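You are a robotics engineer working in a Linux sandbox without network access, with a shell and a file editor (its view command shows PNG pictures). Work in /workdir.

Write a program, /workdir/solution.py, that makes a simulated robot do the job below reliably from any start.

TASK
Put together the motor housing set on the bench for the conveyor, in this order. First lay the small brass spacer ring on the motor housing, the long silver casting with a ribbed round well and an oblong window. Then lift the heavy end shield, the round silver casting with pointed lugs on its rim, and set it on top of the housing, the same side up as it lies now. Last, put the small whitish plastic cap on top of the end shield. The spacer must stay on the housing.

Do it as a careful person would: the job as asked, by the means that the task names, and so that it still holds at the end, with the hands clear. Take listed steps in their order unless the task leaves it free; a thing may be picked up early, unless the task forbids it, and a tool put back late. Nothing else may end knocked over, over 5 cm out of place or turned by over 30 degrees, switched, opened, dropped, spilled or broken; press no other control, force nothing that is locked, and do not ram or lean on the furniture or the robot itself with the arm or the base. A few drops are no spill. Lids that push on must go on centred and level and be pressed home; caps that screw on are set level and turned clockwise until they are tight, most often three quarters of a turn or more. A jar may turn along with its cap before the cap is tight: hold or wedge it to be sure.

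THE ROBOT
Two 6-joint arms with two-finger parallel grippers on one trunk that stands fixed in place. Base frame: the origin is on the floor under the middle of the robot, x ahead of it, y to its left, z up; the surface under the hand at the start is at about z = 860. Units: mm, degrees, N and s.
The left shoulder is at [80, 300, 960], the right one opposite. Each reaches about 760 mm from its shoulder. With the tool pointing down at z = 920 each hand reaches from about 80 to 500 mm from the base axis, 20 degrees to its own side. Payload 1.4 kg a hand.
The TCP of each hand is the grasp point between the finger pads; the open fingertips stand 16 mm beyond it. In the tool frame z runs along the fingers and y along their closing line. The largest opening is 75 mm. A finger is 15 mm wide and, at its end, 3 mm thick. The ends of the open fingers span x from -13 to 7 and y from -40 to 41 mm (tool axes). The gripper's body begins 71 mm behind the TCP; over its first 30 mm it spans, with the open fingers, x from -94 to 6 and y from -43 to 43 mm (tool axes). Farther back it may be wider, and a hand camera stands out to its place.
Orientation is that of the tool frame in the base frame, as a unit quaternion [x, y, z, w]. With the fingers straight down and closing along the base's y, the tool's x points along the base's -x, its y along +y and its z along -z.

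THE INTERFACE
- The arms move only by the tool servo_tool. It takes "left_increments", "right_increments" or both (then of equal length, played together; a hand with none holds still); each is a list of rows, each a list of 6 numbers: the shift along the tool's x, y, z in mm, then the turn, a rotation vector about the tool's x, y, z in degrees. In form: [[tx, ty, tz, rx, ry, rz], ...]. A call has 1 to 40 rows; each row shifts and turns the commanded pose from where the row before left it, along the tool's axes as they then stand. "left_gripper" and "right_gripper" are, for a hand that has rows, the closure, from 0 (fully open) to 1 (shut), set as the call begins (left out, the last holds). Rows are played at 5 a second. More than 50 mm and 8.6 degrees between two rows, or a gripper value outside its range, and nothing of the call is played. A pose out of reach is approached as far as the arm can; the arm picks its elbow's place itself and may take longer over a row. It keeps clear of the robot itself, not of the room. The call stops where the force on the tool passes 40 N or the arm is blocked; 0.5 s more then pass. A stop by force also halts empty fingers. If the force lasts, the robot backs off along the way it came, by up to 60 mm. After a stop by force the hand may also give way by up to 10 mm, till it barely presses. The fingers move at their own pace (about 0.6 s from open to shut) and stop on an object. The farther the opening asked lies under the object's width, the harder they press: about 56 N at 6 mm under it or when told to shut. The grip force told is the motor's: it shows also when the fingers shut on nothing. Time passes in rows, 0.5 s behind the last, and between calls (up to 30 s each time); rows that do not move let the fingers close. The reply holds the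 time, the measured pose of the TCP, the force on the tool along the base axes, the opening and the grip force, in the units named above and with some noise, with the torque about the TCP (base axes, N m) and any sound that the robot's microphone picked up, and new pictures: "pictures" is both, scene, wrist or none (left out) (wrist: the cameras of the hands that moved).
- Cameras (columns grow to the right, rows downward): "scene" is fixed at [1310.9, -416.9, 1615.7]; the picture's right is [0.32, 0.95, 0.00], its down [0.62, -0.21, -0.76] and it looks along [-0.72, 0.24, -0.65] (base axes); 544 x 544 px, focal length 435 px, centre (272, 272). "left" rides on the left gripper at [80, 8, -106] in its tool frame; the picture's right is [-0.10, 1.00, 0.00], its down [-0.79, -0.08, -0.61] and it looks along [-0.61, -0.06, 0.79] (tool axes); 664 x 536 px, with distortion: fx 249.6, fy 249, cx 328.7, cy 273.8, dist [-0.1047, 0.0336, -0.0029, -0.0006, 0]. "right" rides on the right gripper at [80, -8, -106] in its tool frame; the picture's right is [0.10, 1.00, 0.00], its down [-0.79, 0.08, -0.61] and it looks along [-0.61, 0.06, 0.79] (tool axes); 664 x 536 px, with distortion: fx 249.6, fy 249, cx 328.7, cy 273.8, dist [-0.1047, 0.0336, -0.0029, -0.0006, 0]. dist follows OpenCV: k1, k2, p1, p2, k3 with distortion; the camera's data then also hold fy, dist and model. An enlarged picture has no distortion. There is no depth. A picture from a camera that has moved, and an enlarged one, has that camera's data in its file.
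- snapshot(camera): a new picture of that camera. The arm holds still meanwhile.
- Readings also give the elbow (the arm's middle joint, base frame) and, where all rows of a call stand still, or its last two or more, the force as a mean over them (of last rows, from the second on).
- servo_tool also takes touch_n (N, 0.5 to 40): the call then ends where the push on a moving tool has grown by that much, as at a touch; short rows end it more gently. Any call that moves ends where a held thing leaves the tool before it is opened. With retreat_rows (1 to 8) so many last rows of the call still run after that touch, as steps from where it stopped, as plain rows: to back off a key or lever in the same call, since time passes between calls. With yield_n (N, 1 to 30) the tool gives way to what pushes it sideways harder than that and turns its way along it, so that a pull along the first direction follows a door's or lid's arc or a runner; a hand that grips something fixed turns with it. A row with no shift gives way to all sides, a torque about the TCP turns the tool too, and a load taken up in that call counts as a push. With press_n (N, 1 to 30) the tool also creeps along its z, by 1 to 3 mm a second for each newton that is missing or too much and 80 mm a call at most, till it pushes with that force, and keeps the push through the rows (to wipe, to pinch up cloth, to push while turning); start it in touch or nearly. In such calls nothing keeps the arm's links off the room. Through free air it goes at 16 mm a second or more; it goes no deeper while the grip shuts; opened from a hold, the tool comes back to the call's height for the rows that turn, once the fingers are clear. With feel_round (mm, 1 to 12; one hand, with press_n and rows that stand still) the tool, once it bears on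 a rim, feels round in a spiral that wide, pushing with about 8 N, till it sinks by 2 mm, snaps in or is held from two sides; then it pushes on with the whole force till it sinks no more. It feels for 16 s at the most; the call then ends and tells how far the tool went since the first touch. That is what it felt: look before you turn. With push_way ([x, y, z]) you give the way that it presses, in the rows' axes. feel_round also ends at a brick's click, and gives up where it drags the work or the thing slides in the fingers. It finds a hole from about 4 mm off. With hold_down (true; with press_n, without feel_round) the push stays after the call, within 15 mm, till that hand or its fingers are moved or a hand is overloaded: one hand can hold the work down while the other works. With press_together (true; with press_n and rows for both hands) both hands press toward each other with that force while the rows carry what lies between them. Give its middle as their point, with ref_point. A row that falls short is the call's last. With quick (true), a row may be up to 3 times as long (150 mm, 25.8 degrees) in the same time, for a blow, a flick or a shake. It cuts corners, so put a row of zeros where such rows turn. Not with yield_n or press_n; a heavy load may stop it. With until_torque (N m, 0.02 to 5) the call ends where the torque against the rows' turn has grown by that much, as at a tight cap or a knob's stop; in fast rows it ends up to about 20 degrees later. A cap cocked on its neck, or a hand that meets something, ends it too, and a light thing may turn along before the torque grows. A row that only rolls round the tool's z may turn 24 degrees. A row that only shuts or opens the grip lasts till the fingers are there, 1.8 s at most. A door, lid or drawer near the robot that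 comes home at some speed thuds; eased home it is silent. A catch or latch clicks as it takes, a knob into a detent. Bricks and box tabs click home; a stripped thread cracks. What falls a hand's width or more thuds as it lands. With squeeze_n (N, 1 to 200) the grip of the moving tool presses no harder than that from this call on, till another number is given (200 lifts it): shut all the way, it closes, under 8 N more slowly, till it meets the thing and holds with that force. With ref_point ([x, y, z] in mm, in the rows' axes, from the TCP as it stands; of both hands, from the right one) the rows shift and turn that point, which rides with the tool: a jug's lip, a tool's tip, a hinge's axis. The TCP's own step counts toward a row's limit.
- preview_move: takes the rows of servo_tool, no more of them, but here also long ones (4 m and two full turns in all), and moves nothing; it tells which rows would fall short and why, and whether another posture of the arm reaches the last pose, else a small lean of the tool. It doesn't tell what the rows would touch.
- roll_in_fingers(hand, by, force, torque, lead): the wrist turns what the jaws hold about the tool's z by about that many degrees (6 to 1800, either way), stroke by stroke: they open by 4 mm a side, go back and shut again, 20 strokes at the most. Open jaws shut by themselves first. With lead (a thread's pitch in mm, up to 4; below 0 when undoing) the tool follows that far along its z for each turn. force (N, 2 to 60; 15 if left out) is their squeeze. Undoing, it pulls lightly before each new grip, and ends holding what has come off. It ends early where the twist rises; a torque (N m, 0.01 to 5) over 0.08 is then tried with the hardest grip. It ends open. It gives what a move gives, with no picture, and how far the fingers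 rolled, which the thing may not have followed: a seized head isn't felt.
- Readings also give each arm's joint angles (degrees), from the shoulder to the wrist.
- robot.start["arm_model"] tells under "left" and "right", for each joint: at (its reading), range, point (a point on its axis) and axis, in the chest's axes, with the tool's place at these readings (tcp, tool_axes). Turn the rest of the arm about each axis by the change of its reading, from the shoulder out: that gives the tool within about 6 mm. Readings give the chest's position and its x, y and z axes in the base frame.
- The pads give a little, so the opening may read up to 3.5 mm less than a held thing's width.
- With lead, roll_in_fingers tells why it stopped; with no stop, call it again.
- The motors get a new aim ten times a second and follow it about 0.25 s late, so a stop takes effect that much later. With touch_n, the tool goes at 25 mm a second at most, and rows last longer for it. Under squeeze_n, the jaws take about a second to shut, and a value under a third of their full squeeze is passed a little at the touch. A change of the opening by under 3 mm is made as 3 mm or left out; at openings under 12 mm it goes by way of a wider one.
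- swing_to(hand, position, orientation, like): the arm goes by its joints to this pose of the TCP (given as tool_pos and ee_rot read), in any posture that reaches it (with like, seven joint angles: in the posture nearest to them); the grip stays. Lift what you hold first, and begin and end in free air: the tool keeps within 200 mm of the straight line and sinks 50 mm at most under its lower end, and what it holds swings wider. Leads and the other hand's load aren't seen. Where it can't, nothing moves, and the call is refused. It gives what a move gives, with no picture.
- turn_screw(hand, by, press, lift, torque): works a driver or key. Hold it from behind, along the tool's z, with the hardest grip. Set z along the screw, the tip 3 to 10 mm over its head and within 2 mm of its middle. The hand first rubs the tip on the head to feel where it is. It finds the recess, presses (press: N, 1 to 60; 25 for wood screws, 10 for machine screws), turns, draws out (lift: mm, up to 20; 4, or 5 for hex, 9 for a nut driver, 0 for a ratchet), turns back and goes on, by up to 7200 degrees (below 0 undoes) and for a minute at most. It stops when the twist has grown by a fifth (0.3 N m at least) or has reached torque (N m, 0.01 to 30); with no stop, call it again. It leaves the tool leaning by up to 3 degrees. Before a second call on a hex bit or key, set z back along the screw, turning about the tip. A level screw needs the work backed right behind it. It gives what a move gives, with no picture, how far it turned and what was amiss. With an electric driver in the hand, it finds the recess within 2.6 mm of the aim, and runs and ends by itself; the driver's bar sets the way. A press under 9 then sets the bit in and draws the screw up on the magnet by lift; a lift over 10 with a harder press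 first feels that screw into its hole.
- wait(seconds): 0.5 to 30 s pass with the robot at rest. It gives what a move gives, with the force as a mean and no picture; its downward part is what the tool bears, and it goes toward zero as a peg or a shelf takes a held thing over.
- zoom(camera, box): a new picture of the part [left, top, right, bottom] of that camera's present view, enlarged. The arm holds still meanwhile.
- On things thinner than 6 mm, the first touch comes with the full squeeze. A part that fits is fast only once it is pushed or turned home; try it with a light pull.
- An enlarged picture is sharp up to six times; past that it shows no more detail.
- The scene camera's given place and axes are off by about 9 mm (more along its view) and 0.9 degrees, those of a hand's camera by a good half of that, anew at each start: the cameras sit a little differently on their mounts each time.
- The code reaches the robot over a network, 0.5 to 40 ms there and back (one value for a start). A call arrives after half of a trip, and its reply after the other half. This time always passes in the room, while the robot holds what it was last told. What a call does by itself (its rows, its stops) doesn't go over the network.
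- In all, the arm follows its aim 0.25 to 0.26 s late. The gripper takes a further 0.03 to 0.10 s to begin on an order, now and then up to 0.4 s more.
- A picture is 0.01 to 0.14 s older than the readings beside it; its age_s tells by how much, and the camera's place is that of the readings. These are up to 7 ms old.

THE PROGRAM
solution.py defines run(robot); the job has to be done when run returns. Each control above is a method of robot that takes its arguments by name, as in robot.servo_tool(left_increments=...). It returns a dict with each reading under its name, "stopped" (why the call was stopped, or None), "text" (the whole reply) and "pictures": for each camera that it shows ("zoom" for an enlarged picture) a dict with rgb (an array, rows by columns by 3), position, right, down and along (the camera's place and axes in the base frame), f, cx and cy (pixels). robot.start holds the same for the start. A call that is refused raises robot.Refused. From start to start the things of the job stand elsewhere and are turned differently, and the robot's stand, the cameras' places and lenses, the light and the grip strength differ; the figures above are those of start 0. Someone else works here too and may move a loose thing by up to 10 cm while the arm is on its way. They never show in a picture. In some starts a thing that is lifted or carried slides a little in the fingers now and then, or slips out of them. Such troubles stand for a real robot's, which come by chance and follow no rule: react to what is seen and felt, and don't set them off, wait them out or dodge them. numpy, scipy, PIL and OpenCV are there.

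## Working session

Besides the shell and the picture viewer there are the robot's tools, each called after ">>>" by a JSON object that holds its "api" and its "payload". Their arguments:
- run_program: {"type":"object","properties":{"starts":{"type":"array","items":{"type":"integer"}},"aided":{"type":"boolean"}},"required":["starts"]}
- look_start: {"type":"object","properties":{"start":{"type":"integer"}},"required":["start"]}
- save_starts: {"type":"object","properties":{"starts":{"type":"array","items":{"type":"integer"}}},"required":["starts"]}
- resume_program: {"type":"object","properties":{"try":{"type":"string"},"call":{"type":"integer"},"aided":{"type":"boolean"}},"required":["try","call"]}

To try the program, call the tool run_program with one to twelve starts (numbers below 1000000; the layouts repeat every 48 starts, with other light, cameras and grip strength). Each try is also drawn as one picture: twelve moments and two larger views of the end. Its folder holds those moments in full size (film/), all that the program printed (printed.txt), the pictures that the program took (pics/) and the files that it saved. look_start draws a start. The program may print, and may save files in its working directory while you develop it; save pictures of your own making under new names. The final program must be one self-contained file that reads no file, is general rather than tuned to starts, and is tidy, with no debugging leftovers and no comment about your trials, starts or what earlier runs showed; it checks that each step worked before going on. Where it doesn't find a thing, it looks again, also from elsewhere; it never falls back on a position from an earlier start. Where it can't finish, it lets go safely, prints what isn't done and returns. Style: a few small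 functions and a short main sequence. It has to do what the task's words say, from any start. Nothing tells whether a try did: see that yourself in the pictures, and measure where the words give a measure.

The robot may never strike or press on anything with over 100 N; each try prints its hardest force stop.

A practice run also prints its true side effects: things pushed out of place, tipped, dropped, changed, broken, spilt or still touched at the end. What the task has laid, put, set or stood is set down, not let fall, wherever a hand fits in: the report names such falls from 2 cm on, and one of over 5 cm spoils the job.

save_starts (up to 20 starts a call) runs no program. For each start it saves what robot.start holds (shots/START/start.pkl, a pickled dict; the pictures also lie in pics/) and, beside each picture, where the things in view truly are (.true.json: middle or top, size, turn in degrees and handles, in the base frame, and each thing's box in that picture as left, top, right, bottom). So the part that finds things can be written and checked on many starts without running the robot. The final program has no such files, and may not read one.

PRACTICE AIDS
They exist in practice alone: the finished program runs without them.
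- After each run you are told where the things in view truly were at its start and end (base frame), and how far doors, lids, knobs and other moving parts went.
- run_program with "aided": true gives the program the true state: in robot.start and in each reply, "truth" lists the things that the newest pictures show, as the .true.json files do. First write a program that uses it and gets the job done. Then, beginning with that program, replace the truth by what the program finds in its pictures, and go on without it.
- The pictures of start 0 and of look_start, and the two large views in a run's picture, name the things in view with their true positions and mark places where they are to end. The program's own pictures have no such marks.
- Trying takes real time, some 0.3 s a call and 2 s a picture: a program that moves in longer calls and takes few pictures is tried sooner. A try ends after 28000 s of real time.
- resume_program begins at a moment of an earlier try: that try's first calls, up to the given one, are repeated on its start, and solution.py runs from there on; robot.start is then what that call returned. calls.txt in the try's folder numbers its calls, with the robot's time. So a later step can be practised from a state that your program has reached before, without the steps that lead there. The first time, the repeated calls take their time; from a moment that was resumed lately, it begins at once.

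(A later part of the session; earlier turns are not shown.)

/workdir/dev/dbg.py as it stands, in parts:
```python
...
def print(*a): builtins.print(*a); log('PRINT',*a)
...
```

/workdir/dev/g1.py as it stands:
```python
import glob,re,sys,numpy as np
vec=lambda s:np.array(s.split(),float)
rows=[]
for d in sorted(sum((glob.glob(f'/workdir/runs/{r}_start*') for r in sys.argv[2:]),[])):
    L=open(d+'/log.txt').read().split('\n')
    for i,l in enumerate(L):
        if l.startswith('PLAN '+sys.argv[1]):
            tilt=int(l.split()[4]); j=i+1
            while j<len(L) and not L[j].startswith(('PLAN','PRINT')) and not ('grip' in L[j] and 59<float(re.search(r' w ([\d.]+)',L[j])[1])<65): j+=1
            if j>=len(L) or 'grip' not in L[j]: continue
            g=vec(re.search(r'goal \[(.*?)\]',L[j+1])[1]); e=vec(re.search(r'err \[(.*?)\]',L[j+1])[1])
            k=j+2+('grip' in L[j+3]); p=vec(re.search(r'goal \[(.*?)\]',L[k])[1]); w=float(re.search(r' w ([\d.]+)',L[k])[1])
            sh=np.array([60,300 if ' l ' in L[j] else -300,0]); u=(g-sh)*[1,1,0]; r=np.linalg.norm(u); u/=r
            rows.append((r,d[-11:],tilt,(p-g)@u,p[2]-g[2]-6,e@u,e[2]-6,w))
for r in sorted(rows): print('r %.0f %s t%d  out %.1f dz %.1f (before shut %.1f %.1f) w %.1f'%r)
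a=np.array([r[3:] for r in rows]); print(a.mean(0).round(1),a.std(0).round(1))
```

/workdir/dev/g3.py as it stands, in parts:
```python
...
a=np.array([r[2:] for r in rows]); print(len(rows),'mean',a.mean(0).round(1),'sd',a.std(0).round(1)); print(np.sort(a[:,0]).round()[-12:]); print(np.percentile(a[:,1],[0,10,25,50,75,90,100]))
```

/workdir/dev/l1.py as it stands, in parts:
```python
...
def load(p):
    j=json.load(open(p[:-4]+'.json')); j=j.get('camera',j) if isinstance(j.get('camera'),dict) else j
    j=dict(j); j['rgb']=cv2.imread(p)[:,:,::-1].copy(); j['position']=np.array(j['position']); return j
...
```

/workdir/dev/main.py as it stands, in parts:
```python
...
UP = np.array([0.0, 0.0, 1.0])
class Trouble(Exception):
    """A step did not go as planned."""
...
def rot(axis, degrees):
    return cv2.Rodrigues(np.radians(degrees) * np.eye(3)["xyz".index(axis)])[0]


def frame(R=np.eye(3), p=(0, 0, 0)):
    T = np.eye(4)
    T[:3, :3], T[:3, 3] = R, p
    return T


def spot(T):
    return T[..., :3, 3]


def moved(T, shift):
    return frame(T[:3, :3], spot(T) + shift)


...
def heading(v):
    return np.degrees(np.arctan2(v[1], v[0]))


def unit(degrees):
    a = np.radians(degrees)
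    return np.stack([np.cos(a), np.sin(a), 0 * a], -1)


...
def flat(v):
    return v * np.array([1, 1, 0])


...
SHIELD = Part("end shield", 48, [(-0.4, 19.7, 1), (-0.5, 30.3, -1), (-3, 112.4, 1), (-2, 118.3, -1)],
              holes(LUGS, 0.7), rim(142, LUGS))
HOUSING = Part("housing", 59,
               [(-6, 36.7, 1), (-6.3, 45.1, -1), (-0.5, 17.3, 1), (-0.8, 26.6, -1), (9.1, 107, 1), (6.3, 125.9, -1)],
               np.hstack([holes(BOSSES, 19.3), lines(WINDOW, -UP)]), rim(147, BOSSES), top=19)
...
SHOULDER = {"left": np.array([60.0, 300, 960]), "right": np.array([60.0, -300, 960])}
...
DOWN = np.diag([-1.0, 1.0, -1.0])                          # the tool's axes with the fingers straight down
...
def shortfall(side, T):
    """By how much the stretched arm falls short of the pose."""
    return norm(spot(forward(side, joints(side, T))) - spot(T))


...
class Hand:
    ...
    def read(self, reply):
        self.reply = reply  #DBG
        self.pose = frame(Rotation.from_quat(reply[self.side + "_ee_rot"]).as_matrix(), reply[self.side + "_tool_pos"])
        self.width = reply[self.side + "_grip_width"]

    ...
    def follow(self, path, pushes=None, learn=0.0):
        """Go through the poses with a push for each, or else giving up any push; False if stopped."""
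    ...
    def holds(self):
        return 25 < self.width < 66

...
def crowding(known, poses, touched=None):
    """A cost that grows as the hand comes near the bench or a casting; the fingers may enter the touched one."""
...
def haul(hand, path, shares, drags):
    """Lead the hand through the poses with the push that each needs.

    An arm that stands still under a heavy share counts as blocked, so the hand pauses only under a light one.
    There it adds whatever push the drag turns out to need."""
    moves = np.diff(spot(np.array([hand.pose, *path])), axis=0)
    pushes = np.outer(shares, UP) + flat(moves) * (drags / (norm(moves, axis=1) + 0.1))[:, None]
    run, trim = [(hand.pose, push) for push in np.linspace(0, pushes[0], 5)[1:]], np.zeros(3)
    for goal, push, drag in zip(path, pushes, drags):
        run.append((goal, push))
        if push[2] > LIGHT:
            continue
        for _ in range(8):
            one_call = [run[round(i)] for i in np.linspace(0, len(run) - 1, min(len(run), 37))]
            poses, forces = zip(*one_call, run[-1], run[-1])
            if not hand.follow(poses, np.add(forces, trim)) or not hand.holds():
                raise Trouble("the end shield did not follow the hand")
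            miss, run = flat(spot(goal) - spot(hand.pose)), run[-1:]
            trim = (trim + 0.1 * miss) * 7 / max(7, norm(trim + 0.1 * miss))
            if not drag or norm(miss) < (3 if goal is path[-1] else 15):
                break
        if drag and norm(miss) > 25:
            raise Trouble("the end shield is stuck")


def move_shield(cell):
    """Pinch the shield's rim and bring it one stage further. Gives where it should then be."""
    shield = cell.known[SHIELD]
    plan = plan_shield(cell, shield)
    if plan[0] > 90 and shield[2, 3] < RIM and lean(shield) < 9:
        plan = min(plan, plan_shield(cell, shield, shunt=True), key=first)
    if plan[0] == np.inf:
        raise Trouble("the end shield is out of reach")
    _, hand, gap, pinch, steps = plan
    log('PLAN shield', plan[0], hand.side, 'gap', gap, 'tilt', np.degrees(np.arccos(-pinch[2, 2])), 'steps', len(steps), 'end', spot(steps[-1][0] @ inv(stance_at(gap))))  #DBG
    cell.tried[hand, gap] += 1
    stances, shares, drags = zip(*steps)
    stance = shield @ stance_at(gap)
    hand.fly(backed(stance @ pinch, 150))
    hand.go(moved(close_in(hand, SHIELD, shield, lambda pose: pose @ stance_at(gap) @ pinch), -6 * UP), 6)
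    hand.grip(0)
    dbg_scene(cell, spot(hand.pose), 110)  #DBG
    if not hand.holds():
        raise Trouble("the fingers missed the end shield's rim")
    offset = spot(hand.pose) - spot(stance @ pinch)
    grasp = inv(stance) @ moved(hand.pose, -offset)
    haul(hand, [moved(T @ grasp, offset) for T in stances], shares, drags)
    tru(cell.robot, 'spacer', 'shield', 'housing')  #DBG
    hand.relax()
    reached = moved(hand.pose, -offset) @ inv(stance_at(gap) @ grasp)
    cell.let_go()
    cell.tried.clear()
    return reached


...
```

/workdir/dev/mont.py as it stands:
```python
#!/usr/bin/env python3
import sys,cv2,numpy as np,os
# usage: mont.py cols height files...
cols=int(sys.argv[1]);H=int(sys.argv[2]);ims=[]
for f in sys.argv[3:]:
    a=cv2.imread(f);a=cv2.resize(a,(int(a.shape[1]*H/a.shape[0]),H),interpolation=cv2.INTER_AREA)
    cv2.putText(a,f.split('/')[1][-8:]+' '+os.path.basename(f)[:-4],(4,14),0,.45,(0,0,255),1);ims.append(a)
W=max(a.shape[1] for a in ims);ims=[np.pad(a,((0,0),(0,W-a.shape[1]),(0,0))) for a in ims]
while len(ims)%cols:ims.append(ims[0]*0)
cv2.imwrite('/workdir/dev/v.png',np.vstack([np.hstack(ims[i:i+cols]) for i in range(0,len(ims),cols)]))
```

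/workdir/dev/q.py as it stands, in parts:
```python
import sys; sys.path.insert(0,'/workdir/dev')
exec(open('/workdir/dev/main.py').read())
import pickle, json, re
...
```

```bash
cd /workdir; grep -v LOC runs/052_*/log.txt | sed -n 10,34p | cut -c1-220; grep "TRUTH\|OFF" runs/052_*/log.txt | cut -c1-220
```

```text
CLOSE end shield 40 play [-0.1  1.9 -1. ] shift [-3.1  0.5  0.6] corr [-1.4 -0.5 -0.8]
  t=161.1 r  goal [ 508.7 -335.4  958.1] err [-1.3 -0.2 -2.7] rot [ 0.   0.6 -0.2] ff [0. 0. 0.] lag 8 dq [ 0.3  1.  -1.2 -0.7 -0.4  0.4] F [-4.5, 0.1, 0.4] w 74.9 g 0.1 
  t=161.8 r  goal [ 508.7 -335.4  958.1] err [1.7 0.6 1.1] rot [ 0.3 -0.3  0.2] ff [0. 0. 0.] lag 9 dq [ 0.3  0.3 -1.1 -0.2 -0.5  0.2] F [3.6, -0.1, 0.4] w 74.9 g 0.0 
  t=162.6 r  goal [ 508.7 -335.4  958.1] err [ 0.9 -0.   1.5] rot [ 0.  -0.3 -0.1] ff [0. 0. 0.] lag 5 dq [ 0.3 -0.2 -0.5  0.4 -0.7 -0. ] F [6.5, -0.8, -0.8] w 74.9 g 0.1 
  t=164.5 r  goal [ 526.3 -341.2  924.1] err [ 0.9 -0.5  3.8] rot [-0.2 -0.8 -0.4] ff [0. 0. 0.] lag 6 dq [-0.1  1.4 -1.   0.3  0.4 -0.2] F [-3.5, 0.6, 1.4] w 74.9 g 0.1 
  t=166.8 r grip goal [ 527.4 -341.   928.3] err [0. 0. 0.] rot [0. 0. 0.] ff [0. 0. 0.] lag 7 dq [-0.1  1.4 -0.9  0.2  0.1 -0.5] F [-4.2, 2.3, 2.9] w 54.7 g 52.0 
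  t=170.6 r  goal [ 554.1 -271.7 1005.5] err [-0.8  9.1 -7.4] rot [2.3 0.6 0.5] ff [1.3 3.5 3.4] lag 49 dq [ 1.2 -0.4 -3.2 -4.6  0.6 -0.2] F [-5.2, -4.0, -8.0] w 54.7 g 51.1 
  t=172.0 r  goal [ 559.  -258.1 1005.5] err [-3.4  4.8 -8.4] rot [ 2.2  1.2 -0.3] ff [1.5 2.9 1.8] lag 40 dq [ 1.4  0.3 -2.8 -4.2  0.7 -0.7] F [-6.6, -5.6, -5.3] w 54.3 g 50.9 
  t=173.3 r  goal [ 563.9 -244.6 1005.5] err [-2.8  3.9 -9.2] rot [ 2.1  1.2 -0.2] ff [ 2.   2.9 -0.2] lag 30 dq [ 1.5  0.9 -2.4 -2.9  0.7 -0.5] F [-5.1, -5.5, -3.2] w 54.3 g 51.0 
  t=174.7 r  goal [ 568.8 -231.  1005.5] err [-2.9  0.5 -9.8] rot [ 1.9  1.4 -0.8] ff [ 2.3  2.7 -1.4] lag 27 dq [ 1.7  1.2 -1.9 -2.6  1.1 -0.6] F [-5.9, -6.2, -1.4] w 54.7 g 50.8 
  t=176.1 r  goal [ 573.7 -217.4 1005.5] err [ -2.8  -1.7 -10.7] rot [ 1.8  1.6 -0.9] ff [ 2.7  3.  -2.7] lag 27 dq [ 1.9  1.6 -1.6 -2.2  1.6 -0.4] F [-5.8, -6.5, 0.0] w 54.7 g 51.1 
  t=177.4 r  goal [ 578.6 -203.8 1005.5] err [ -2.3  -0.7 -11.1] rot [ 1.8  1.2 -0.9] ff [ 3.1  3.4 -4. ] lag 29 dq [ 1.9  2.3 -1.9 -1.   2.4 -0.2] F [-3.2, -5.7, 1.3] w 54.7 g 50.8 
  t=178.7 r  goal [ 576.5 -185.8 1005.5] err [ -5.3  -3.8 -12.5] rot [ 1.8  1.9 -2. ] ff [ 0.9  3.8 -4. ] lag 34 dq [ 2.3  2.3 -1.4 -0.4  3.4 -1.5] F [-6.6, -8.9, -0.3] w 54.3 g 50.6 
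  t=180.1 r  goal [ 574.6 -167.5 1005.5] err [ -4.9  -5.  -12.8] rot [ 1.8  1.4 -2.1] ff [ 1.5  4.2 -4. ] lag 38 dq [ 2.5  2.6 -2.4 -0.7  3.7 -1.3] F [-4.5, -8.0, 0.9] w 54.3 g 50.7 
  t=181.4 r  goal [ 572.7 -149.  1005.5] err [ -2.9  -4.  -13.1] rot [ 1.7  1.1 -2. ] ff [ 2.   4.7 -4. ] lag 40 dq [ 2.5  2.4 -2.3 -1.6  4.3 -0.9] F [-6.4, -9.2, -0.7] w 54.3 g 50.6 
  t=182.8 r  goal [ 570.9 -130.4 1005.5] err [ -1.3  -2.8 -13.7] rot [ 1.7  1.  -1.8] ff [ 2.3  5.1 -4. ] lag 42 dq [ 2.5  2.2 -2.3 -2.1  4.5 -0.6] F [-6.5, -9.1, -0.9] w 54.3 g 50.3 
  t=184.1 r  goal [ 569.2 -111.5 1005.5] err [ -1.5  -2.2 -14.5] rot [ 1.8  0.9 -1.9] ff [ 2.5  5.3 -4. ] lag 44 dq [ 2.5  2.4 -2.7 -2.7  4.7 -0.8] F [-6.3, -10.3, -1.3] w 54.3 g 50.3 
  t=185.5 r  goal [ 567.6  -92.4 1005.5] err [ -0.1   0.  -14.7] rot [ 1.9  0.8 -1.5] ff [ 2.7  5.6 -4. ] lag 44 dq [ 2.4  2.2 -2.5 -3.2  4.5 -0.5] F [-2.4, -7.8, 1.2] w 54.3 g 50.5 
   TRUTH [('spacer', [639.0, 33.0, 923.0], -131.0, 0), ('shield', [638.0, 6.0, 962.0], -171.0, 0), ('housing', [687.0, 29.0, 899.0], -178.0, 0)]
  t=187.7 r  goal [567.5 -92.4 990.8] err [ 0.3 -3.8  0.5] rot [-0.4 -0.2 -0.6] ff [0. 0. 0.] lag 8 dq [ 0.6  1.2 -1.7  0.4 -0.1  0.3] F [-1.4, -3.4, 0.3] w 54.3 g 50.3 
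  t=189.8 r  goal [567.8 -96.2 991.3] err [ 0.  -0.3  0.1] rot [ 0.1 -0.1 -0.1] ff [0. 0. 0.] lag 4 dq [ 0.4  1.1 -1.7  0.6 -0.7  0.3] F [0.0, -1.7, -0.2] w 54.3 g 50.4 
  t=192.2 r grip goal [566.9 -93.8 991.7] err [0. 0. 0.] rot [0. 0. 0.] ff [0. 0. 0.] lag 3 dq [ 0.   0.9 -1.3  0.3 -0.3  0.2] F [0.6, 0.3, 0.7] w 74.9 g 0.0 
  t=194.1 r  goal [ 539.7  -78.  1036.7] err [-1.6  2.6 -3.9] rot [ 0.  -0.2  0.1] ff [0. 0. 0.] lag 5 dq [ 0.   1.6 -3.4  1.8 -0.5  0.2] F [0.1, -0.6, -1.9] w 74.9 g 0.0 
  t=195.1 r  goal [ 521.6  -65.9 1060. ] err [-3.1  1.   3.3] rot [ 0.7 -0.7  0. ] ff [0. 0. 0.] lag 6 dq [ 0.1  3.  -4.3  2.  -0.7 -0. ] F [-6.5, -8.3, -4.3] w 74.9 g 0.0 
  t=200.6 r  goal [ 295.1 -300.  1166.8] err [-1.8 -1.1  4.9] rot [-0.2 -0.7  0.2] ff [0. 0. 0.] lag 3 dq [ 0.3 -0.  -0.4 -0.1 -0.2  0.4] F [1.1, -0.1, -3.4] w 74.9 g 0.1 
OFF shield [ -63.6 -245.    33.3] 18.43
   TRUTH [('spacer', [639.0, 33.0, 923.0], -131.0, 0), ('cap', [599.0, 230.0, 870.0], -124.0, 0), ('shield', [585.0, -217.0, 931.0], -167.0, 17), ('housing', [687.0, 29.0, 899.0], -178.0, 0)]
   TRUTH [('spacer', [639.0, 33.0, 923.0], -131.0, 0), ('shield', [638.0, 6.0, 962.0], -171.0, 0), ('housing', [687.0, 29.0, 899.0], -178.0, 0)]
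OFF shield [ -7.6 -18.5  67. ] 0.96
   TRUTH [('spacer', [639.0, 33.0, 923.0], -131.0, 0), ('cap', [599.0, 230.0, 870.0], -124.0, 0), ('shield', [638.0, 6.0, 962.0], -171.0, 0), ('housing', [687.0, 29.0, 899.0], -178.0, 0)]
   TRUTH [('spacer', [639.0, 33.0, 923.0], -131.0, 0), ('shield', [643.0, 16.0, 962.0], -172.0, 0), ('housing', [687.0, 29.0, 899.0], -178.0, 0)]
OFF shield [-2.3 -8.9 67. ] 0.95
   TRUTH [('spacer', [639.0, 33.0, 923.0], -131.0, 0), ('cap', [599.0, 230.0, 870.0], -124.0, 0), ('shield', [643.0, 16.0, 962.0], -172.0, 0), ('housing', [687.0, 29.0, 899.0], -178.0, 0)]
```

```bash
cd /workdir; cat >> dev/g3.py <<'E'
print('max ff',np.sort(a[:,5]).round(1)); print('max eh',np.sort(a[:,4]).round())
E
python3 dev/g3.py 040 041 042 048 050 | tail -12
```

```text
60 mean [ 8.3  0.1 -2.9  2.3  8.2  7.  15.3] sd [6.2 3.1 4.6 2.7 4.1 1.2 3. ]
[11. 11. 11. 12. 12. 13. 13. 13. 14. 15. 15. 48.]
[-7.8  -4.46 -1.5   0.85  1.9   3.11  8.1 ]
max ff [ 4.7  5.2  5.2  5.4  5.7  5.8  5.9  5.9  6.   6.1  6.1  6.1  6.2  6.2
  6.2  6.2  6.2  6.2  6.3  6.4  6.5  6.5  6.6  6.6  6.6  6.7  6.7  6.9
  7.   7.   7.1  7.1  7.1  7.1  7.2  7.2  7.2  7.3  7.3  7.3  7.4  7.4
  7.4  7.5  7.5  7.6  7.7  7.8  7.8  7.8  8.   8.   8.1  8.1  8.1  8.3
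  8.5  9.1 11.  11.4]
max eh [ 4.  4.  5.  5.  5.  6.  6.  6.  6.  6.  6.  6.  6.  6.  6.  6.  6.  7.
  7.  7.  7.  7.  7.  7.  7.  7.  7.  7.  7.  7.  7.  7.  7.  8.  8.  8.
  8.  8.  8.  8.  8.  8.  8.  8.  8.  8.  9.  9.  9.  9.  9.  9. 10. 10.
 10. 11. 17. 20. 23. 28.]
```

```bash
cd /workdir; cat > dev/r1.py <<'E'
import json,glob,numpy as np
rows=[]
for n in range(48):
    f=glob.glob(f'shots/{n}/**/*scene*.true.json',recursive=True)
    if not f: print('no',n); continue
    T=json.load(open(f[0]))
    T=T if isinstance(T,list) else T.get('things',T)
    d={t['name'].split()[-1]:t for t in T}
    def r(k):
        if k not in d: return -1
        c=np.array(d[k]['centre'][:2]); return min(np.hypot(*(c-[60,300])),np.hypot(*(c-[60,-300])))
    rows.append((r('cap'),r('spacer'),n,{k:[round(x) for x in v.get('centre',[0,0,0])[:2]] for k,v in d.items()}))
for x in sorted(rows,key=lambda x:-max(x[:2]))[:12]: print('%.0f %.0f'%x[:2],x[2:])
E
python3 dev/r1.py; ls runs/050_start42 runs/050_start42/film
```

```text
703 385 (36, {'spacer': [432, 400], 'housing': [710, 98], 'shield': [624, -239], 'cap': [763, 319], 'pinion': [740, -500], 'button': [704, 745]})
700 405 (42, {'spacer': [464, 333], 'housing': [712, 120], 'shield': [563, -281], 'cap': [760, 315]})
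691 403 (33, {'spacer': [460, 251], 'housing': [581, 6], 'shield': [667, -371], 'cap': [748, 233]})
678 496 (6, {'spacer': [500, 72], 'housing': [519, -131], 'shield': [596, -496], 'cap': [711, 110], 'button': [654, 495], 'scale': [740, 550], 'bearing': [828, 192]})
676 429 (37, {'spacer': [411, 54], 'housing': [557, -193], 'shield': [574, -523], 'cap': [716, 135], 'button': [654, 495], 'scale': [740, 550]})
665 465 (26, {'spacer': [525, 302], 'housing': [522, -58], 'shield': [616, -400], 'cap': [716, 194], 'scale': [740, 550]})
658 455 (35, {'spacer': [412, 12], 'housing': [586, -186], 'shield': [574, -545], 'cap': [680, 80], 'scale': [740, 550]})
657 438 (39, {'spacer': [472, 151], 'housing': [577, -78], 'shield': [657, -433], 'cap': [716, 257], 'button': [704, 495]})
650 491 (3, {'spacer': [518, 122], 'housing': [557, -65], 'shield': [502, -427], 'cap': [702, 200], 'button': [654, 545], 'bearing': [828, 188]})
650 366 (38, {'spacer': [424, 259], 'housing': [541, 37], 'shield': [597, -305], 'cap': [709, 329], 'button': [654, 695]})
638 458 (46, {'spacer': [518, 291], 'housing': [622, -19], 'shield': [492, -391], 'cap': [689, 193], 'scale': [690, 600]})
638 424 (16, {'spacer': [452, 138], 'housing': [464, -118], 'shield': [547, -462], 'cap': [669, 111], 'button': [604, 495], 'scale': [690, 550], 'bearing': [778, 109], 'tray': [820, 156]})
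runs/050_start42:
calls.txt
film
film.png
loc005.pkl
loc006.pkl
loc007.pkl
loc025.pkl
loc026.pkl
loc028.pkl
loc030.pkl
loc031.pkl
loc036.pkl
loc039.pkl
log.txt
pics
printed.txt
solution.py

runs/050_start42/film:
00_0s.png
01_35s.png
02_77s.png
03_97s.png
04_130s.png
05_178s.png
06_229s.png
07_273s.png
08_383s.png
09_438s.png
10_493s.png
11_532s.png
```

View /workdir/runs/050_start42/film.png

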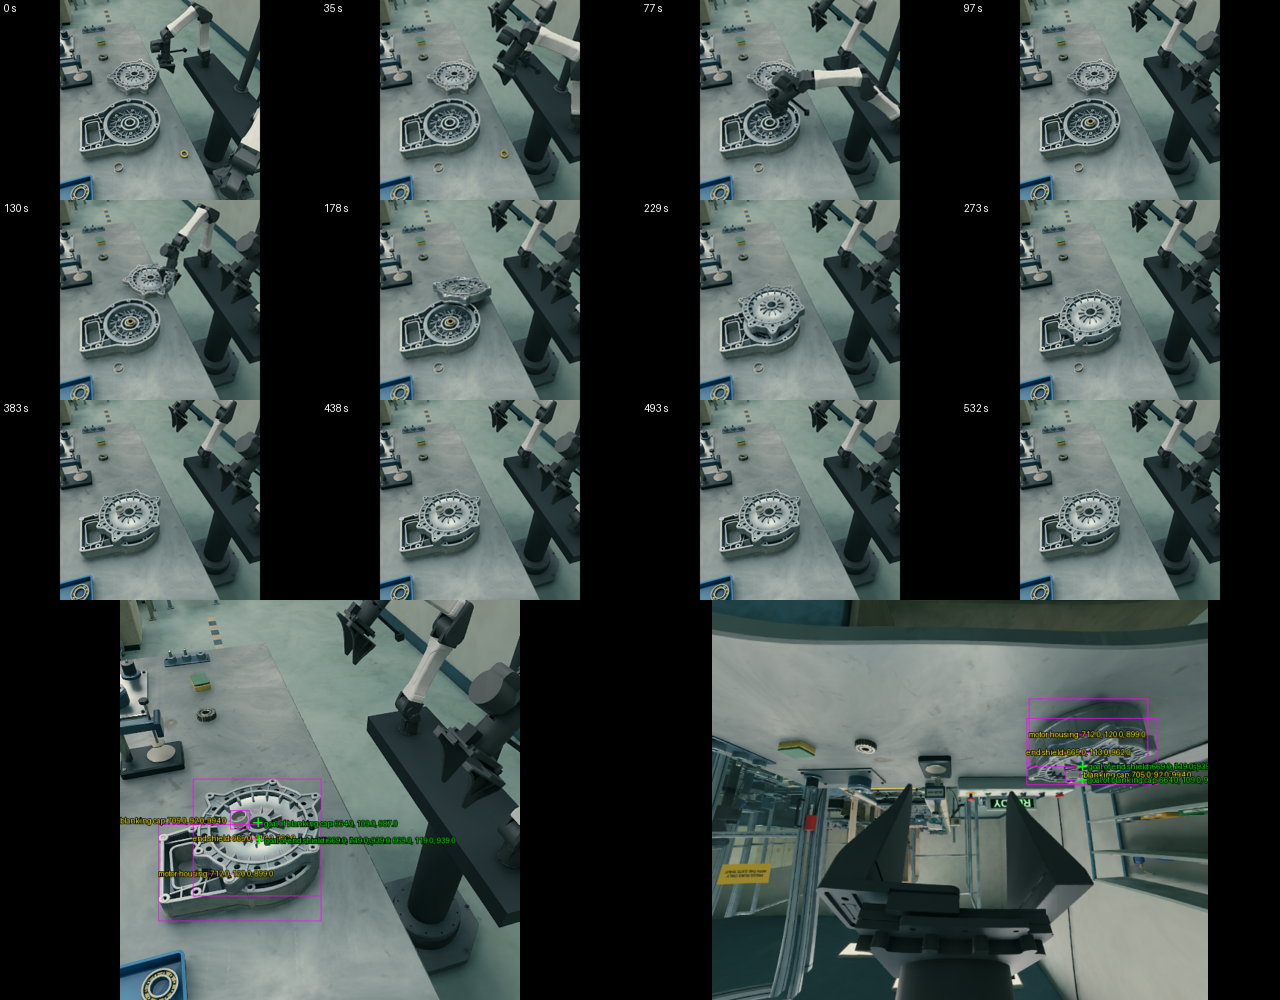

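```bash
cd /workdir; python3 - <<'E'
import re
s=open('dev/main.py').read()
old=s[s.index("        for _ in range(8):\n            one_call"):s.index("def move_shield")]
new='''        for _ in range(8):
            one_call = [run[round(i)] for i in np.linspace(0, len(run) - 1, min(len(run), 37))]
            poses, forces = zip(*one_call, run[-1], run[-1])
            if not hand.follow(poses, np.add(forces, trim)) or not hand.holds():
                raise Trouble("the end shield did not follow the hand")
            miss, run = flat(spot(goal) - spot(hand.pose)), run[-1:]
            if drag and norm(miss) > 17:
                raise Trouble("the end shield is stuck")
            trim = (trim + 0.1 * miss) * 5 / max(5, norm(trim + 0.1 * miss))
            if not drag or goal is not path[-1] or norm(miss) < 3:
                break


'''
s=s.replace(old,new)
open('dev/main.py','w').write(s)
E
cat dev/p4.py | head -30
cat > dev/p5.py <<'E'
import json,glob,sys,numpy as np
src=''.join(l for l in open('/workdir/dev/main.py') if '#DBG' not in l); exec(src)
def lay(n):
    T=json.load(open(glob.glob(f'/workdir/shots/{n}/**/*scene*.true.json',recursive=True)[0]))
    d={t['name'].split()[-1]:t for t in T}
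    h=d['housing']; yaw=h.get('yaw',h.get('turn')); well=np.array([*h['centre'][:2],919])+43*unit(yaw)
    return {HOUSING:frame(rot('z',yaw),well),SHIELD:frame(rot('z',-170),flat(well)+UP*986)},np.array([*d['cap']['centre'][:2],880.])
def rake(top,az,tilt,roll,w):
    R=rot('z',az)@rot('y',-tilt)@DOWN@rot('z',roll)
    c=np.array([[6,s*(w/2+3),14] for s in (1,-1)]); c=c[np.argmin((c@R.T)[:,2])]
    return frame(R,top+22*unit(az)-R@c)
for n,extra in ((42,0),(36,0),(33,0),(6,0),(37,0),(42,40),(33,50)):
    known,top=lay(n); b=heading(top-SHOULDER['left']); top=top+extra*unit(b)
    out=[]
    for turn,tilt,roll,w in product((0,-10,10,-20,20,-30,30),range(56,81,4),(-90,-60,-45,45,60,90),(75,0)):
        T=rake(top,b+turn,tilt,roll,w)
        poses=[T,moved(T,-80*unit(b)),moved(T,40*UP-20*unit(b)),moved(T,85*UP-50*unit(b))]
        m=next((k for k in range(-30,100,3) if shortfall('left',moved(T,k*unit(b)))>0.5),99)
        out.append((crowding(known,poses)+max(0,50-m),round(crowding(known,poses)),m,turn,tilt,roll,w))
    print(n,extra,round(norm(flat(top-SHOULDER['left']))))
    for w in (75,0):
        for o in sorted(x for x in out if x[-1]==w)[:3]: print('   ',o[1:])
E
python3 dev/p5.py
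```

```text
exec(open("/workdir/dev/p3.py").read().split("\ndef one(a)")[0])
def one(n):
    out=[]
    for part,base in ((SPACER,HOUSING),(CAP,SHIELD)):
        cell=setup(n); H=cell.known[HOUSING]
        if part is CAP: cell.known[SHIELD]=frame(np.eye(3),flat(spot(H))+UP*986)
        p0=truth(n,part.name)
        if p0 is None: continue
        p=flat(p0)+UP*BENCH; end=spot(cell.known[base]); pl=plan_carry(cell,part,p,end); c=pl[0]; c2=None
        if c>55:
            c2,place=stopover(cell,part,p,end)
            hand=pl[1]
            m=[round(50-shortfall(hand.side,moved(holding(part,f,az,pl[2]),50*unit(hand.bearing(f))))) for f,az in ((p,pl[3]),(end,pl[4]))]
            out.append(f"{n} {part.name} direct {c:.0f} {hand.side} tilt {pl[2]} margins {m} stop {c2:.0f} {place} p {p[:2].round()} end {end[:2].round()}")
    return out
from multiprocessing import Pool
with Pool() as P: print('\n'.join(sum(P.map(one,range(48)),[])))Traceback (most recent call last):
  File "/workdir/dev/p5.py", line 13, in <module>
    known,top=lay(n); b=heading(top-SHOULDER['left']); top=top+extra*unit(b)
              ~~~^^^
  File "/workdir/dev/p5.py", line 5, in lay
    d={t['name'].split()[-1]:t for t in T}
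       ~^^^^^^^^
TypeError: string indices must be integers, not 'str'
```

```bash
cd /workdir; sed -i "s/    d={t\['name'\].split()\[-1\]:t for t in T}/    d={t['name'].split()[-1]:t for t in T['things']}/" dev/p5.py; python3 dev/p5.py
```

```text
42 0 700
    (20, 0, -30, 80, -90, 75)
    (70, 33, -30, 80, 45, 75)
    (43, -6, -30, 76, -90, 75)
    (22, 18, -20, 72, -60, 0)
    (22, 9, -20, 68, -60, 0)
    (17, -3, -20, 64, -45, 0)
36 0 703
    (17, 39, -30, 80, 60, 75)
    (20, 39, -10, 76, 45, 75)
    (20, 36, -30, 68, 90, 75)
    (22, 30, -10, 72, -60, 0)
    (22, 15, -20, 72, -60, 0)
    (17, 9, -10, 64, -45, 0)
33 0 691
    (7, 51, -30, 80, 60, 75)
    (8, 45, -30, 76, 60, 75)
    (16, 72, -30, 80, 90, 75)
    (20, 54, -30, 64, 90, 0)
    (21, 60, -30, 68, 90, 0)
    (22, 42, -10, 72, -60, 0)
6 0 678
    (0, 51, -20, 64, 90, 75)
    (0, 54, 0, 68, -90, 75)
    (0, 57, -30, 76, 60, 75)
    (1, 51, -20, 56, 90, 0)
    (1, 48, -10, 56, 90, 0)
    (1, 48, 10, 56, -90, 0)
37 0 676
    (0, 51, -30, 64, 90, 75)
    (0, 51, -10, 64, 90, 75)
    (0, 51, -10, 72, -90, 75)
    (1, 51, -20, 56, 90, 0)
    (1, 51, -10, 56, 90, 0)
    (1, 51, 10, 56, -90, 0)
42 40 740
    (21, -30, -30, 80, -90, 75)
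    (22, -30, -30, 56, -90, 75)
    (25, -30, -30, 76, -90, 75)
    (11, -30, -30, 60, -45, 0)
    (12, -30, -30, 56, -45, 0)
    (17, -30, -30, 64, -45, 0)
33 50 741
    (21, 21, -30, 80, 90, 75)
    (8, 3, -30, 80, 60, 75)
    (21, 12, -20, 80, 60, 75)
    (22, 6, -30, 72, 60, 0)
    (16, -3, -30, 68, 60, 0)
    (38, 12, -30, 68, 90, 0)
```

```bash
cd /workdir; sed -i "s/SHIELD:frame(rot('z',-170),flat(well)+UP\*986)/SHIELD:frame(rot('z',-170),flat(well)+UP*986 if len(sys.argv)<2 else np.array([*d['shield']['centre'][:2],908]))/" dev/p5.py; python3 dev/p5.py 1; grep -n "PLAN cap" -A26 runs/050_start42/log.txt | cut -c1-210 | head -60
```

```text
42 0 700
    (18, 48, -10, 76, 60, 75)
    (18, 45, -20, 76, 60, 75)
    (18, 45, 0, 76, 60, 75)
    (21, 27, -20, 64, 45, 0)
    (22, 27, -10, 64, 45, 0)
    (21, 21, 0, 64, 45, 0)
36 0 703
    (9, 60, -30, 80, 90, 75)
    (9, 54, -30, 76, 90, 75)
    (10, 45, -30, 72, 90, 75)
    (14, 42, -30, 64, 90, 0)
    (21, 48, -30, 68, 90, 0)
    (22, 45, -30, 72, 60, 0)
33 0 691
    (0, 66, -30, 76, 90, 75)
    (1, 57, -30, 72, 90, 75)
    (2, 48, -30, 68, 90, 75)
    (14, 54, -30, 64, 90, 0)
    (14, 57, -20, 64, 90, 0)
    (13, 48, -20, 60, 90, 0)
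6 0 678
    (0, 51, -20, 64, 90, 75)
    (0, 51, 20, 64, -90, 75)
    (0, 54, 0, 68, -90, 75)
    (1, 51, -20, 56, 90, 0)
    (1, 51, 20, 56, -90, 0)
    (1, 48, -10, 56, 90, 0)
37 0 676
    (0, 51, -30, 64, 90, 75)
    (0, 51, -10, 64, 90, 75)
    (0, 51, -10, 72, -90, 75)
    (1, 51, -20, 56, 90, 0)
    (1, 51, -10, 56, 90, 0)
    (1, 51, 10, 56, -90, 0)
42 40 740
    (18, 6, -10, 76, 60, 75)
    (18, 6, 0, 76, 60, 75)
    (30, 15, -10, 80, 60, 75)
    (17, -12, -10, 64, 45, 0)
    (17, -15, -20, 64, 45, 0)
    (5, -30, -30, 60, -60, 0)
33 50 741
    (5, 21, -30, 80, 90, 75)
    (0, 15, -30, 76, 90, 75)
    (16, 24, -20, 80, 90, 75)
    (14, 9, -20, 64, 90, 0)
    (21, 15, -20, 68, 90, 0)
    (21, 12, -30, 68, 90, 0)
186:PLAN cap 111.07 left 56 -10.48 -2.03 [759.9 305.9 860. ] [661.3 105.  986. ]
187-  t=294.6 l  goal [ 651.2  325.  1037.8] err [ 0.   0.6 -4. ] rot [-0.3  0.4 -0.3] ff [0. 0. 0.] lag 4 dq [-0.2  0.8 -0.9 -0.2  0.3  0.2] F [-9.7, -1.4, -3.7] w 75.0 g 0.1 
188-  t=295.9 l  goal [696.  317.1 972.8] err [-0.8 -1.4 -0.4] rot [ 0.  -0.2 -0.1] ff [0. 0. 0.] lag 6 dq [-0.4  1.3 -1.8  0.5  0.6 -0.3] F [-12.5, -0.4, -2.9] w 75.0 g 0.0 
189- LOC 35 cap from [564. 349. 967.] at [766.1 312.2 894.1] d [ 6.2  6.3 14.1] lean 3.38 yaw 0.01 score 0.65 hub 0.74 [0.65, 0.25, 0.06, 0.07, 0.09, 0.64, 0.37]
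190-CLOSE cap 85 play [0.2 3.8 0. ] shift [1.4 6.6 9.7] corr [-4.8  0.3 -4.4]
191-  t=299.7 l  goal [728.4 318.3 937.5] err [ 0.8 -0.6 -0.3] rot [ 0.2 -0.2  0.1] ff [0. 0. 0.] lag 6 dq [-0.3  1.1 -1.5  1.2  0.4 -0.3] F [-12.6, -0.7, -0.9] w 75.0 g 0.1 
192- LOC 36 cap from [597. 350. 932.] at [762.4 313.4 894.6] d [-3.6  1.2  0.5] lean 2.69 yaw 0.01 score 0.54 hub 0.58 [0.54, 0.21, 0.16, 0.06, 0.14, 0.52, 0.08]
193-CLOSE cap 40 play [ 0.3  3.1 -0. ] shift [-0.7  1.1  3.3] corr [-1.9  0.2 -1.5]
194-  t=303.0 l  goal [736.  317.9 928.8] err [1.1 0.1 4.9] rot [-0.  -0.4  0.2] ff [0. 0. 0.] lag 11 dq [-0.2  1.1 -0.7  0.7 -0.2 -0. ] F [-15.5, -0.2, -0.7] w 75.0 g 0.1 
195-  t=303.8 l  goal [736.  317.9 928.8] err [ 2.3  1.1 -1.6] rot [-0.  -0.5  0.4] ff [0. 0. 0.] lag 11 dq [-0.2  0.9 -0.5  1.3 -0.5  0.5] F [-6.2, 0.9, 0.4] w 75.0 g 0.1 
196-  t=304.5 l  goal [736.  317.9 928.8] err [0.4 0.8 0.7] rot [ 0.1 -0.   0. ] ff [0. 0. 0.] lag 5 dq [-0.3 -0.2 -0.5  1.  -0.5  0.4] F [16.4, 2.3, 2.4] w 75.0 g 0.1 
197-  t=306.8 l grip goal [736.  318.2 928.4] err [0. 0. 0.] rot [0. 0. 0.] ff [0. 0. 0.] lag 6 dq [-0.3  0.  -1.2  1.5 -0.   0.2] F [9.0, -0.3, 0.3] w 62.0 g 0.1 
198-  t=308.7 l  goal [755.3 314.5 894.8] err [ 7.8  5.3 29.3] rot [-0.3 -4.1  0.8] ff [0. 0. 0.] lag 40 dq [-0.8  2.7 -0.7  3.4  0.1  0.6] F [-4.0, 0.2, 2.1] w 61.7 g 0.1 
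199-  t=311.1 l grip goal [752.  315.9 891. ] err [0. 0. 0.] rot [0. 0. 0.] ff [0. 0. 0.] lag 7 dq [-0.4  1.1 -1.4  0.6 -0.4  0.4] F [1.6, -0.3, 1.2] w 40.6 g 0.2 
200-  t=313.6 l grip goal [753.5 313.6 890.5] err [0. 0. 0.] rot [0. 0. 0.] ff [0. 0. 0.] lag 5 dq [-0.2  0.6 -0.8  0.7 -0.4  0.2] F [5.6, 0.2, 1.9] w 34.7 g 12.5 
201-  t=315.1 l  goal [755.3 314.5 925.8] err [-16.5  -3.4 -18.7] rot [-0.4  3.5 -0.4] ff [0. 0. 0.] lag 24 dq [ 0.  -0.8 -1.4 -1.2 -0.1  0.4] F [-33.2, -2.1, -7.2] w 34.7 g 12.5 
202-VIA [738.8 311.1 907.1] [638.8 361.1 993. ] [ 600.3  127.2 1098.8] 217.7
203-  t=317.3 l  goal [638.8 361.1 993. ] err [-5.5 -1.6 -3.8] rot [-0.3  2.  -0.1] ff [0. 0. 0.] lag 4 dq [ 0.1 -0.6  0.8 -1.4 -0.4  0.4] F [10.0, 1.3, 3.2] w 34.7 g 12.6 
204-  t=320.5 l  goal [ 600.3  127.2 1098.8] err [-0.  -1.7 -3.3] rot [-0.1  0.3 -0.4] ff [0. 0. 0.] lag 2 dq [-0.3  0.7 -1.   0.7  0.5 -0.1] F [-4.5, 1.9, -3.3] w 34.4 g 11.0 
205-  t=321.2 l  goal [ 600.3  127.2 1098.8] err [-0.7 -0.8  1.6] rot [-0.1  0.2 -0.3] ff [0. 0. 0.] lag 1 dq [-0.2  0.   0.  -0.1  0.8 -0.1] F [2.7, 0.0, 1.3] w 34.4 g 11.0 
206- LOC 37 end shield from [ 475.  182. 1095.] at [ 660.5  104.7 1001.4] d [-0.8 -0.3 15.4] lean 3.07 yaw -17.07 score 0.63 hub 0.82 [0.76, 0.24, 0.23, 0.23, 0.26, 0.76, 0.22]
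207-CLOSE end shield 85 play [1.8 2.7 1.2] shift [-3.7  3.1 12.1] corr [-2.9  3.4 -3.2]
208-  t=324.3 l  goal [ 626.2  119.5 1065.9] err [0.1 0.5 0.7] rot [-0.1 -0.2  0.2] ff [0. 0. 0.] lag 5 dq [-0.3  0.8 -0.6 -0.2  0.5 -0.1] F [-8.1, 2.1, -3.0] w 34.4 g 10.4 
209- LOC 38 end shield from [ 502.  174. 1061.] at [ 659.1  105.8 1000.1] d [-1.4  1.1 -1.3] lean 3.1 yaw -17.14 score 0.62 hub 0.81 [0.74, 0.74, 0.74, 0.74, 0.18, 0.74, 0.74]
210-CLOSE end shield 40 play [1.8 2.7 1.2] shift [-0.1 -0.4  0.2] corr [-1.6  1.8 -1.7]
211-  t=327.1 l  goal [ 634.1  116.2 1054.1] err [-0.7  0.  -2.8] rot [0.2 0.3 0.1] ff [0. 0. 0.] lag 5 dq [-0.3  0.8 -1.  -0.3  0.2  0. ] F [-12.0, 4.5, -5.7] w 34.4 g 10.6 
212-  t=327.8 l  goal [ 634.1  116.2 1054.1] err [ 0.2 -0.6 -1.2] rot [ 0.  -0.1 -0.2] ff [0. 0. 0.] lag 3 dq [-0.2  0.8 -1.2  0.4 -0.  -0.1] F [-2.7, 1.6, -0.9] w 34.4 g 11.0 
--
236:PLAN cap inf left 24 -61.91 -61.96 [709.3  87.9 986. ] [667.5 102.1 986. ]
237-PRINT Trying again: the cap cannot be brought to its place.
238- LOC 42 end shield from [ 713.  775. 1682.] at [666.9  93.7 977.3] d [-0.5 -8.4 -8.7] lean 0.17 yaw -16.5 score 0.77 hub 0.8 [0.79, 0.28, 0.24, 0.15, 0.22, 0.79, 0.22]
239- LOC 43 cap from [ 713.  775. 1682.] at [709.2  62.  980.6] d [ -0.1 -25.9 -25.4] lean 9.16 yaw 0.24 score 0.59 hub 0.78 [0.59, 0.24, 0.14, 0.12, 0.14, 0.59, 0.2]
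240-OFF cap [ 41.8 -14.3  20. ]
241-   TRUTH [('cap', [705.0, 92.0, 994.0], 94.0, 10), ('shield', [665.0, 113.0, 962.0], -17.0, 0), ('housing', [712.0, 120.0, 899.0], -179.0, 0)]
242-  t=387.9 l  goal [ 367.6   80.5 1107.4] err [-1.2 -1.9 -3. ] rot [-0.3  0.3 -0.1] ff [0. 0. 0.] lag 3 dq [-0.3  1.4 -2.1  1.3  0.2 -0.1] F [-5.6, 5.7, -7.7] w 75.0 g 0.0 
243-  t=393.5 l  goal [ 295.1  300.  1166.8] err [-0.6  2.9  1.7] rot [ 0.5 -0.3  0.2] ff [0. 0. 0.] lag 5 dq [-0.4  0.2 -1.4  0.9  0.3 -0.4] F [-0.7, -2.1, -2.1] w 75.0 g 0.0 
244-stopover inf [ 480. -120.  860.] direct inf
245:PLAN cap inf left 24 -61.91 -61.96 [709.3  87.9 986. ] [667.5 102.2 986. ]
246-PRINT Trying again: the cap cannot be brought to its place.
247- LOC 44 end shield from [ 713.  775. 1682.] at [666.9  93.8 977.3] d [-0.6 -8.4 -8.7] lean 0.18 yaw -16.51 score 0.77 hub 0.8 [0.79, 0.28, 0.21, 0.16, 0.21, 0.79, 0.22]
248- LOC 45 cap from [ 713.  775. 1682.] at [709.2  62.  980.6] d [ -0.1 -25.9 -25.4] lean 9.18 yaw 0.24 score 0.59 hub 0.78 [0.59, 0.17, 0.15, 0.18, 0.08, 0.59, 0.18]
249-OFF cap [ 41.8 -14.3  20. ]
250-   TRUTH [('cap', [705.0, 92.0, 994.0], 94.0, 10), ('shield', [665.0, 113.0, 962.0], -17.0, 0), ('housing', [712.0, 120.0, 899.0], -179.0, 0)]
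251-  t=406.1 l  goal [ 367.6   80.5 1107.4] err [-1.8 -2.7 -1.5] rot [-0.3  0.6 -0. ] ff [0. 0. 0.] lag 3 dq [-0.4  1.2 -1.4  0.8  0.3 -0. ] F [-4.9, 4.9, -5.8] w 75.0 g 0.1 
252-  t=411.8 l  goal [ 295.1  300.  1166.8] err [-2.1  3.4  2.1] rot [ 0.7 -0.5  0.1] ff [0. 0. 0.] lag 4 dq [-0.6  0.5 -1.4  0.8  0.4 -0.4] F [-0.3, -0.9, -4.3] w 75.0 g 0.1 
253-stopover inf [ 480. -120.  860.] direct inf
254:PLAN cap inf left 24 -61.91 -61.96 [709.3  87.9 986. ] [667.5 102.2 986. ]
255-PRINT Trying again: the cap cannot be brought to its place.
256- LOC 46 end shield from [ 713.  775. 1682.] at [666.9  93.7 977.2] d [-0.6 -8.5 -8.8] lean 0.17 yaw -16.51 score 0.77 hub 0.8 [0.79, 0.28, 0.24, 0.22, 0.21, 0.79, 0.22]
257- LOC 47 cap from [ 713.  775. 1682.] at [709.2  62.2 980.8] d [ -0.1 -25.7 -25.2] lean 9.19 yaw 0.25 score 0.59 hub 0.78 [0.59, 0.24, 0.11, 0.16, 0.12, 0.59, 0.12]
258-OFF cap [ 41.8 -14.3  20. ]
259-   TRUTH [('cap', [705.0, 92.0, 994.0], 94.0, 10), ('shield', [665.0, 113.0, 962.0], -17.0, 0), ('housing', [712.0, 120.0, 899.0], -179.0, 0)]
260-  t=424.7 l  goal [ 367.6   80.5 1107.4] err [-2.4 -3.8 -3.3] rot [-0.   0.8 -0.1] ff [0. 0. 0.] lag 3 dq [-0.3  1.2 -1.6  0.8  0.1 -0.1] F [-6.6, 4.3, -6.3] w 75.0 g 0.0 
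261-  t=430.3 l  goal [ 295.1  300.  1166.8] err [-1.4  3.1  1.8] rot [ 0.5 -0.3  0. ] ff [0. 0. 0.] lag 4 dq [-0.7  0.4 -1.3  0.7  0.6 -0.6] F [-0.8, -0.4, -4.4] w 75.0 g 0.0 
262-stopover inf [ 480. -120.  860.] direct inf
263:PLAN cap inf left 24 -61.91 -61.97 [709.3  87.9 986. ] [667.5 102.2 986. ]
264-PRINT Trying again: the cap cannot be brought to its place.
265- LOC 48 end shield from [ 713.  775. 1682.] at [666.9  93.8 977.3] d [-0.6 -8.4 -8.7] lean 0.17 yaw -16.51 score 0.77 hub 0.8 [0.79, 0.28, 0.24, 0.22, 0.22, 0.79, 0.22]
266- LOC 49 cap from [ 713.  775. 1682.] at [709.2  62.1 980.6] d [ -0.1 -25.8 -25.4] lean 9.17 yaw 0.24 score 0.59 hub 0.78 [0.59, 0.23, 0.14, 0.16, 0.14, 0.59, 0.18]
267-OFF cap [ 41.8 -14.3  20. ]
```

```bash
cd /workdir; ls runs/050_start42/pics | sed -n 1,200p | grep -v json | tr '\n' ' '; grep -n "" runs/050_start42/calls.txt | sed -n 200,262p | cut -c1-100 | grep -v servo; python3 dev/g1.py cap 050
```

```text
000_left.png 000_right.png 000_scene.png 006_zoom.png 010_zoom.png 012_left.png 015_zoom.png 016_zoom.png 017_zoom.png 018_zoom.png 019_zoom.png 020_zoom.png 021_zoom.png 023_zoom.png 024_scene.png 028_left.png 035_left.png 037_zoom.png 042_left.png 044_zoom.png 058_left.png 063_left.png 073_left.png 075_zoom.png 079_zoom.png 080_zoom.png 081_scene.png 082_zoom.png 083_zoom.png 084_scene.png 089_zoom.png 091_right.png 095_right.png 100_zoom.png 102_scene.png 110_zoom.png 111_zoom.png 112_scene.png 117_left.png 120_left.png 126_zoom.png 129_scene.png 136_zoom.png 137_scene.png 143_right.png 147_right.png 153_zoom.png 166_scene.png 174_zoom.png 175_scene.png 179_left.png 183_left.png 191_zoom.png 199_scene.png 206_zoom.png 207_scene.png 208_zoom.png 209_zoom.png 210_scene.png 213_left.png 219_left.png 221_zoom.png 224_left.png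 226_zoom.png 240_left.png 243_left.png 253_left.png 255_zoom.png 266_zoom.png 267_zoom.png 268_scene.png 271_left.png 273_zoom.png 274_zoom.png 275_scene.png 278_left.png 280_zoom.png 281_zoom.png 282_scene.png 285_left.png 287_zoom.png 288_zoom.png 289_scene.png 292_left.png 294_zoom.png 295_zoom.png 296_scene.png 299_left.png 301_zoom.png 302_zoom.png 303_scene.png 306_left.png 308_zoom.png 309_zoom.png 310_scene.png 313_left.png 315_zoom.png 316_zoom.png 317_scene.png 320_left.png 209:209 322.2 s wait
210:210 322.2 s snapshot
212:212 325.3 s wait
213:213 325.3 s snapshot
221:221 339.1 s wait
222:222 339.1 s snapshot
223:223 340.2 s wait
224:224 340.2 s zoom
234:234 363.1 s zoom
235:235 363.9 s zoom
236:236 364.3 s snapshot
238:238 370.0 s wait
239:239 370.1 s snapshot
241:241 382.0 s zoom
242:242 382.8 s zoom
243:243 383.2 s snapshot
245:245 388.9 s wait
246:246 388.9 s snapshot
248:248 400.2 s zoom
249:249 401.0 s zoom
250:250 401.5 s snapshot
252:252 407.2 s wait
253:253 407.2 s snapshot
255:255 418.8 s zoom
256:256 419.6 s zoom
257:257 420.1 s snapshot
259:259 425.8 s wait
260:260 425.8 s snapshot
262:262 437.0 s zoom
r 542 50_start116 t56  out 1.0 dz -3.1 (before shut -3.3 -0.8) w 36.9
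r 552 50_start108 t28  out 3.1 dz -2.7 (before shut 0.1 -3.5) w 36.7
r 573 50_start108 t48  out -0.3 dz -5.3 (before shut -1.5 -6.2) w 36.7
r 654 050_start87 t48  out 2.6 dz -3.0 (before shut -0.3 -4.6) w 37.0
r 657 050_start87 t52  out 3.5 dz -4.0 (before shut -0.3 -6.5) w 36.1
r 687 50_start177 t56  out 0.9 dz -4.4 (before shut 0.5 -4.4) w 36.8
r 688 50_start129 t56  out 0.8 dz -3.0 (before shut 0.8 -2.1) w 36.6
r 695 050_start42 t56  out -1.8 dz -10.3 (before shut 7.9 23.3) w 34.7
r 696 050_start90 t56  out -1.9 dz -8.3 (before shut 1.7 0.3) w 36.0
r 697 50_start186 t56  out -0.4 dz -8.0 (before shut 3.3 3.7) w 0.0
r 698 50_start132 t56  out 3.8 dz -4.0 (before shut 1.2 -4.2) w 36.8
r 698 50_start180 t56  out 1.0 dz -8.2 (before shut 0.4 -3.9) w 37.2
[ 1.  -5.4  0.9 -0.7 33.5] [ 1.8  2.5  2.6  7.8 10.1]
```

```bash
cd /workdir; python3 dev/mont.py 3 520 runs/050_start42/pics/224_left.png runs/050_start42/pics/240_left.png runs/050_start42/pics/243_left.png runs/050_start42/pics/253_left.png runs/050_start42/pics/255_zoom.png runs/050_start42/pics/226_zoom.png
```

```text
(no output)
```

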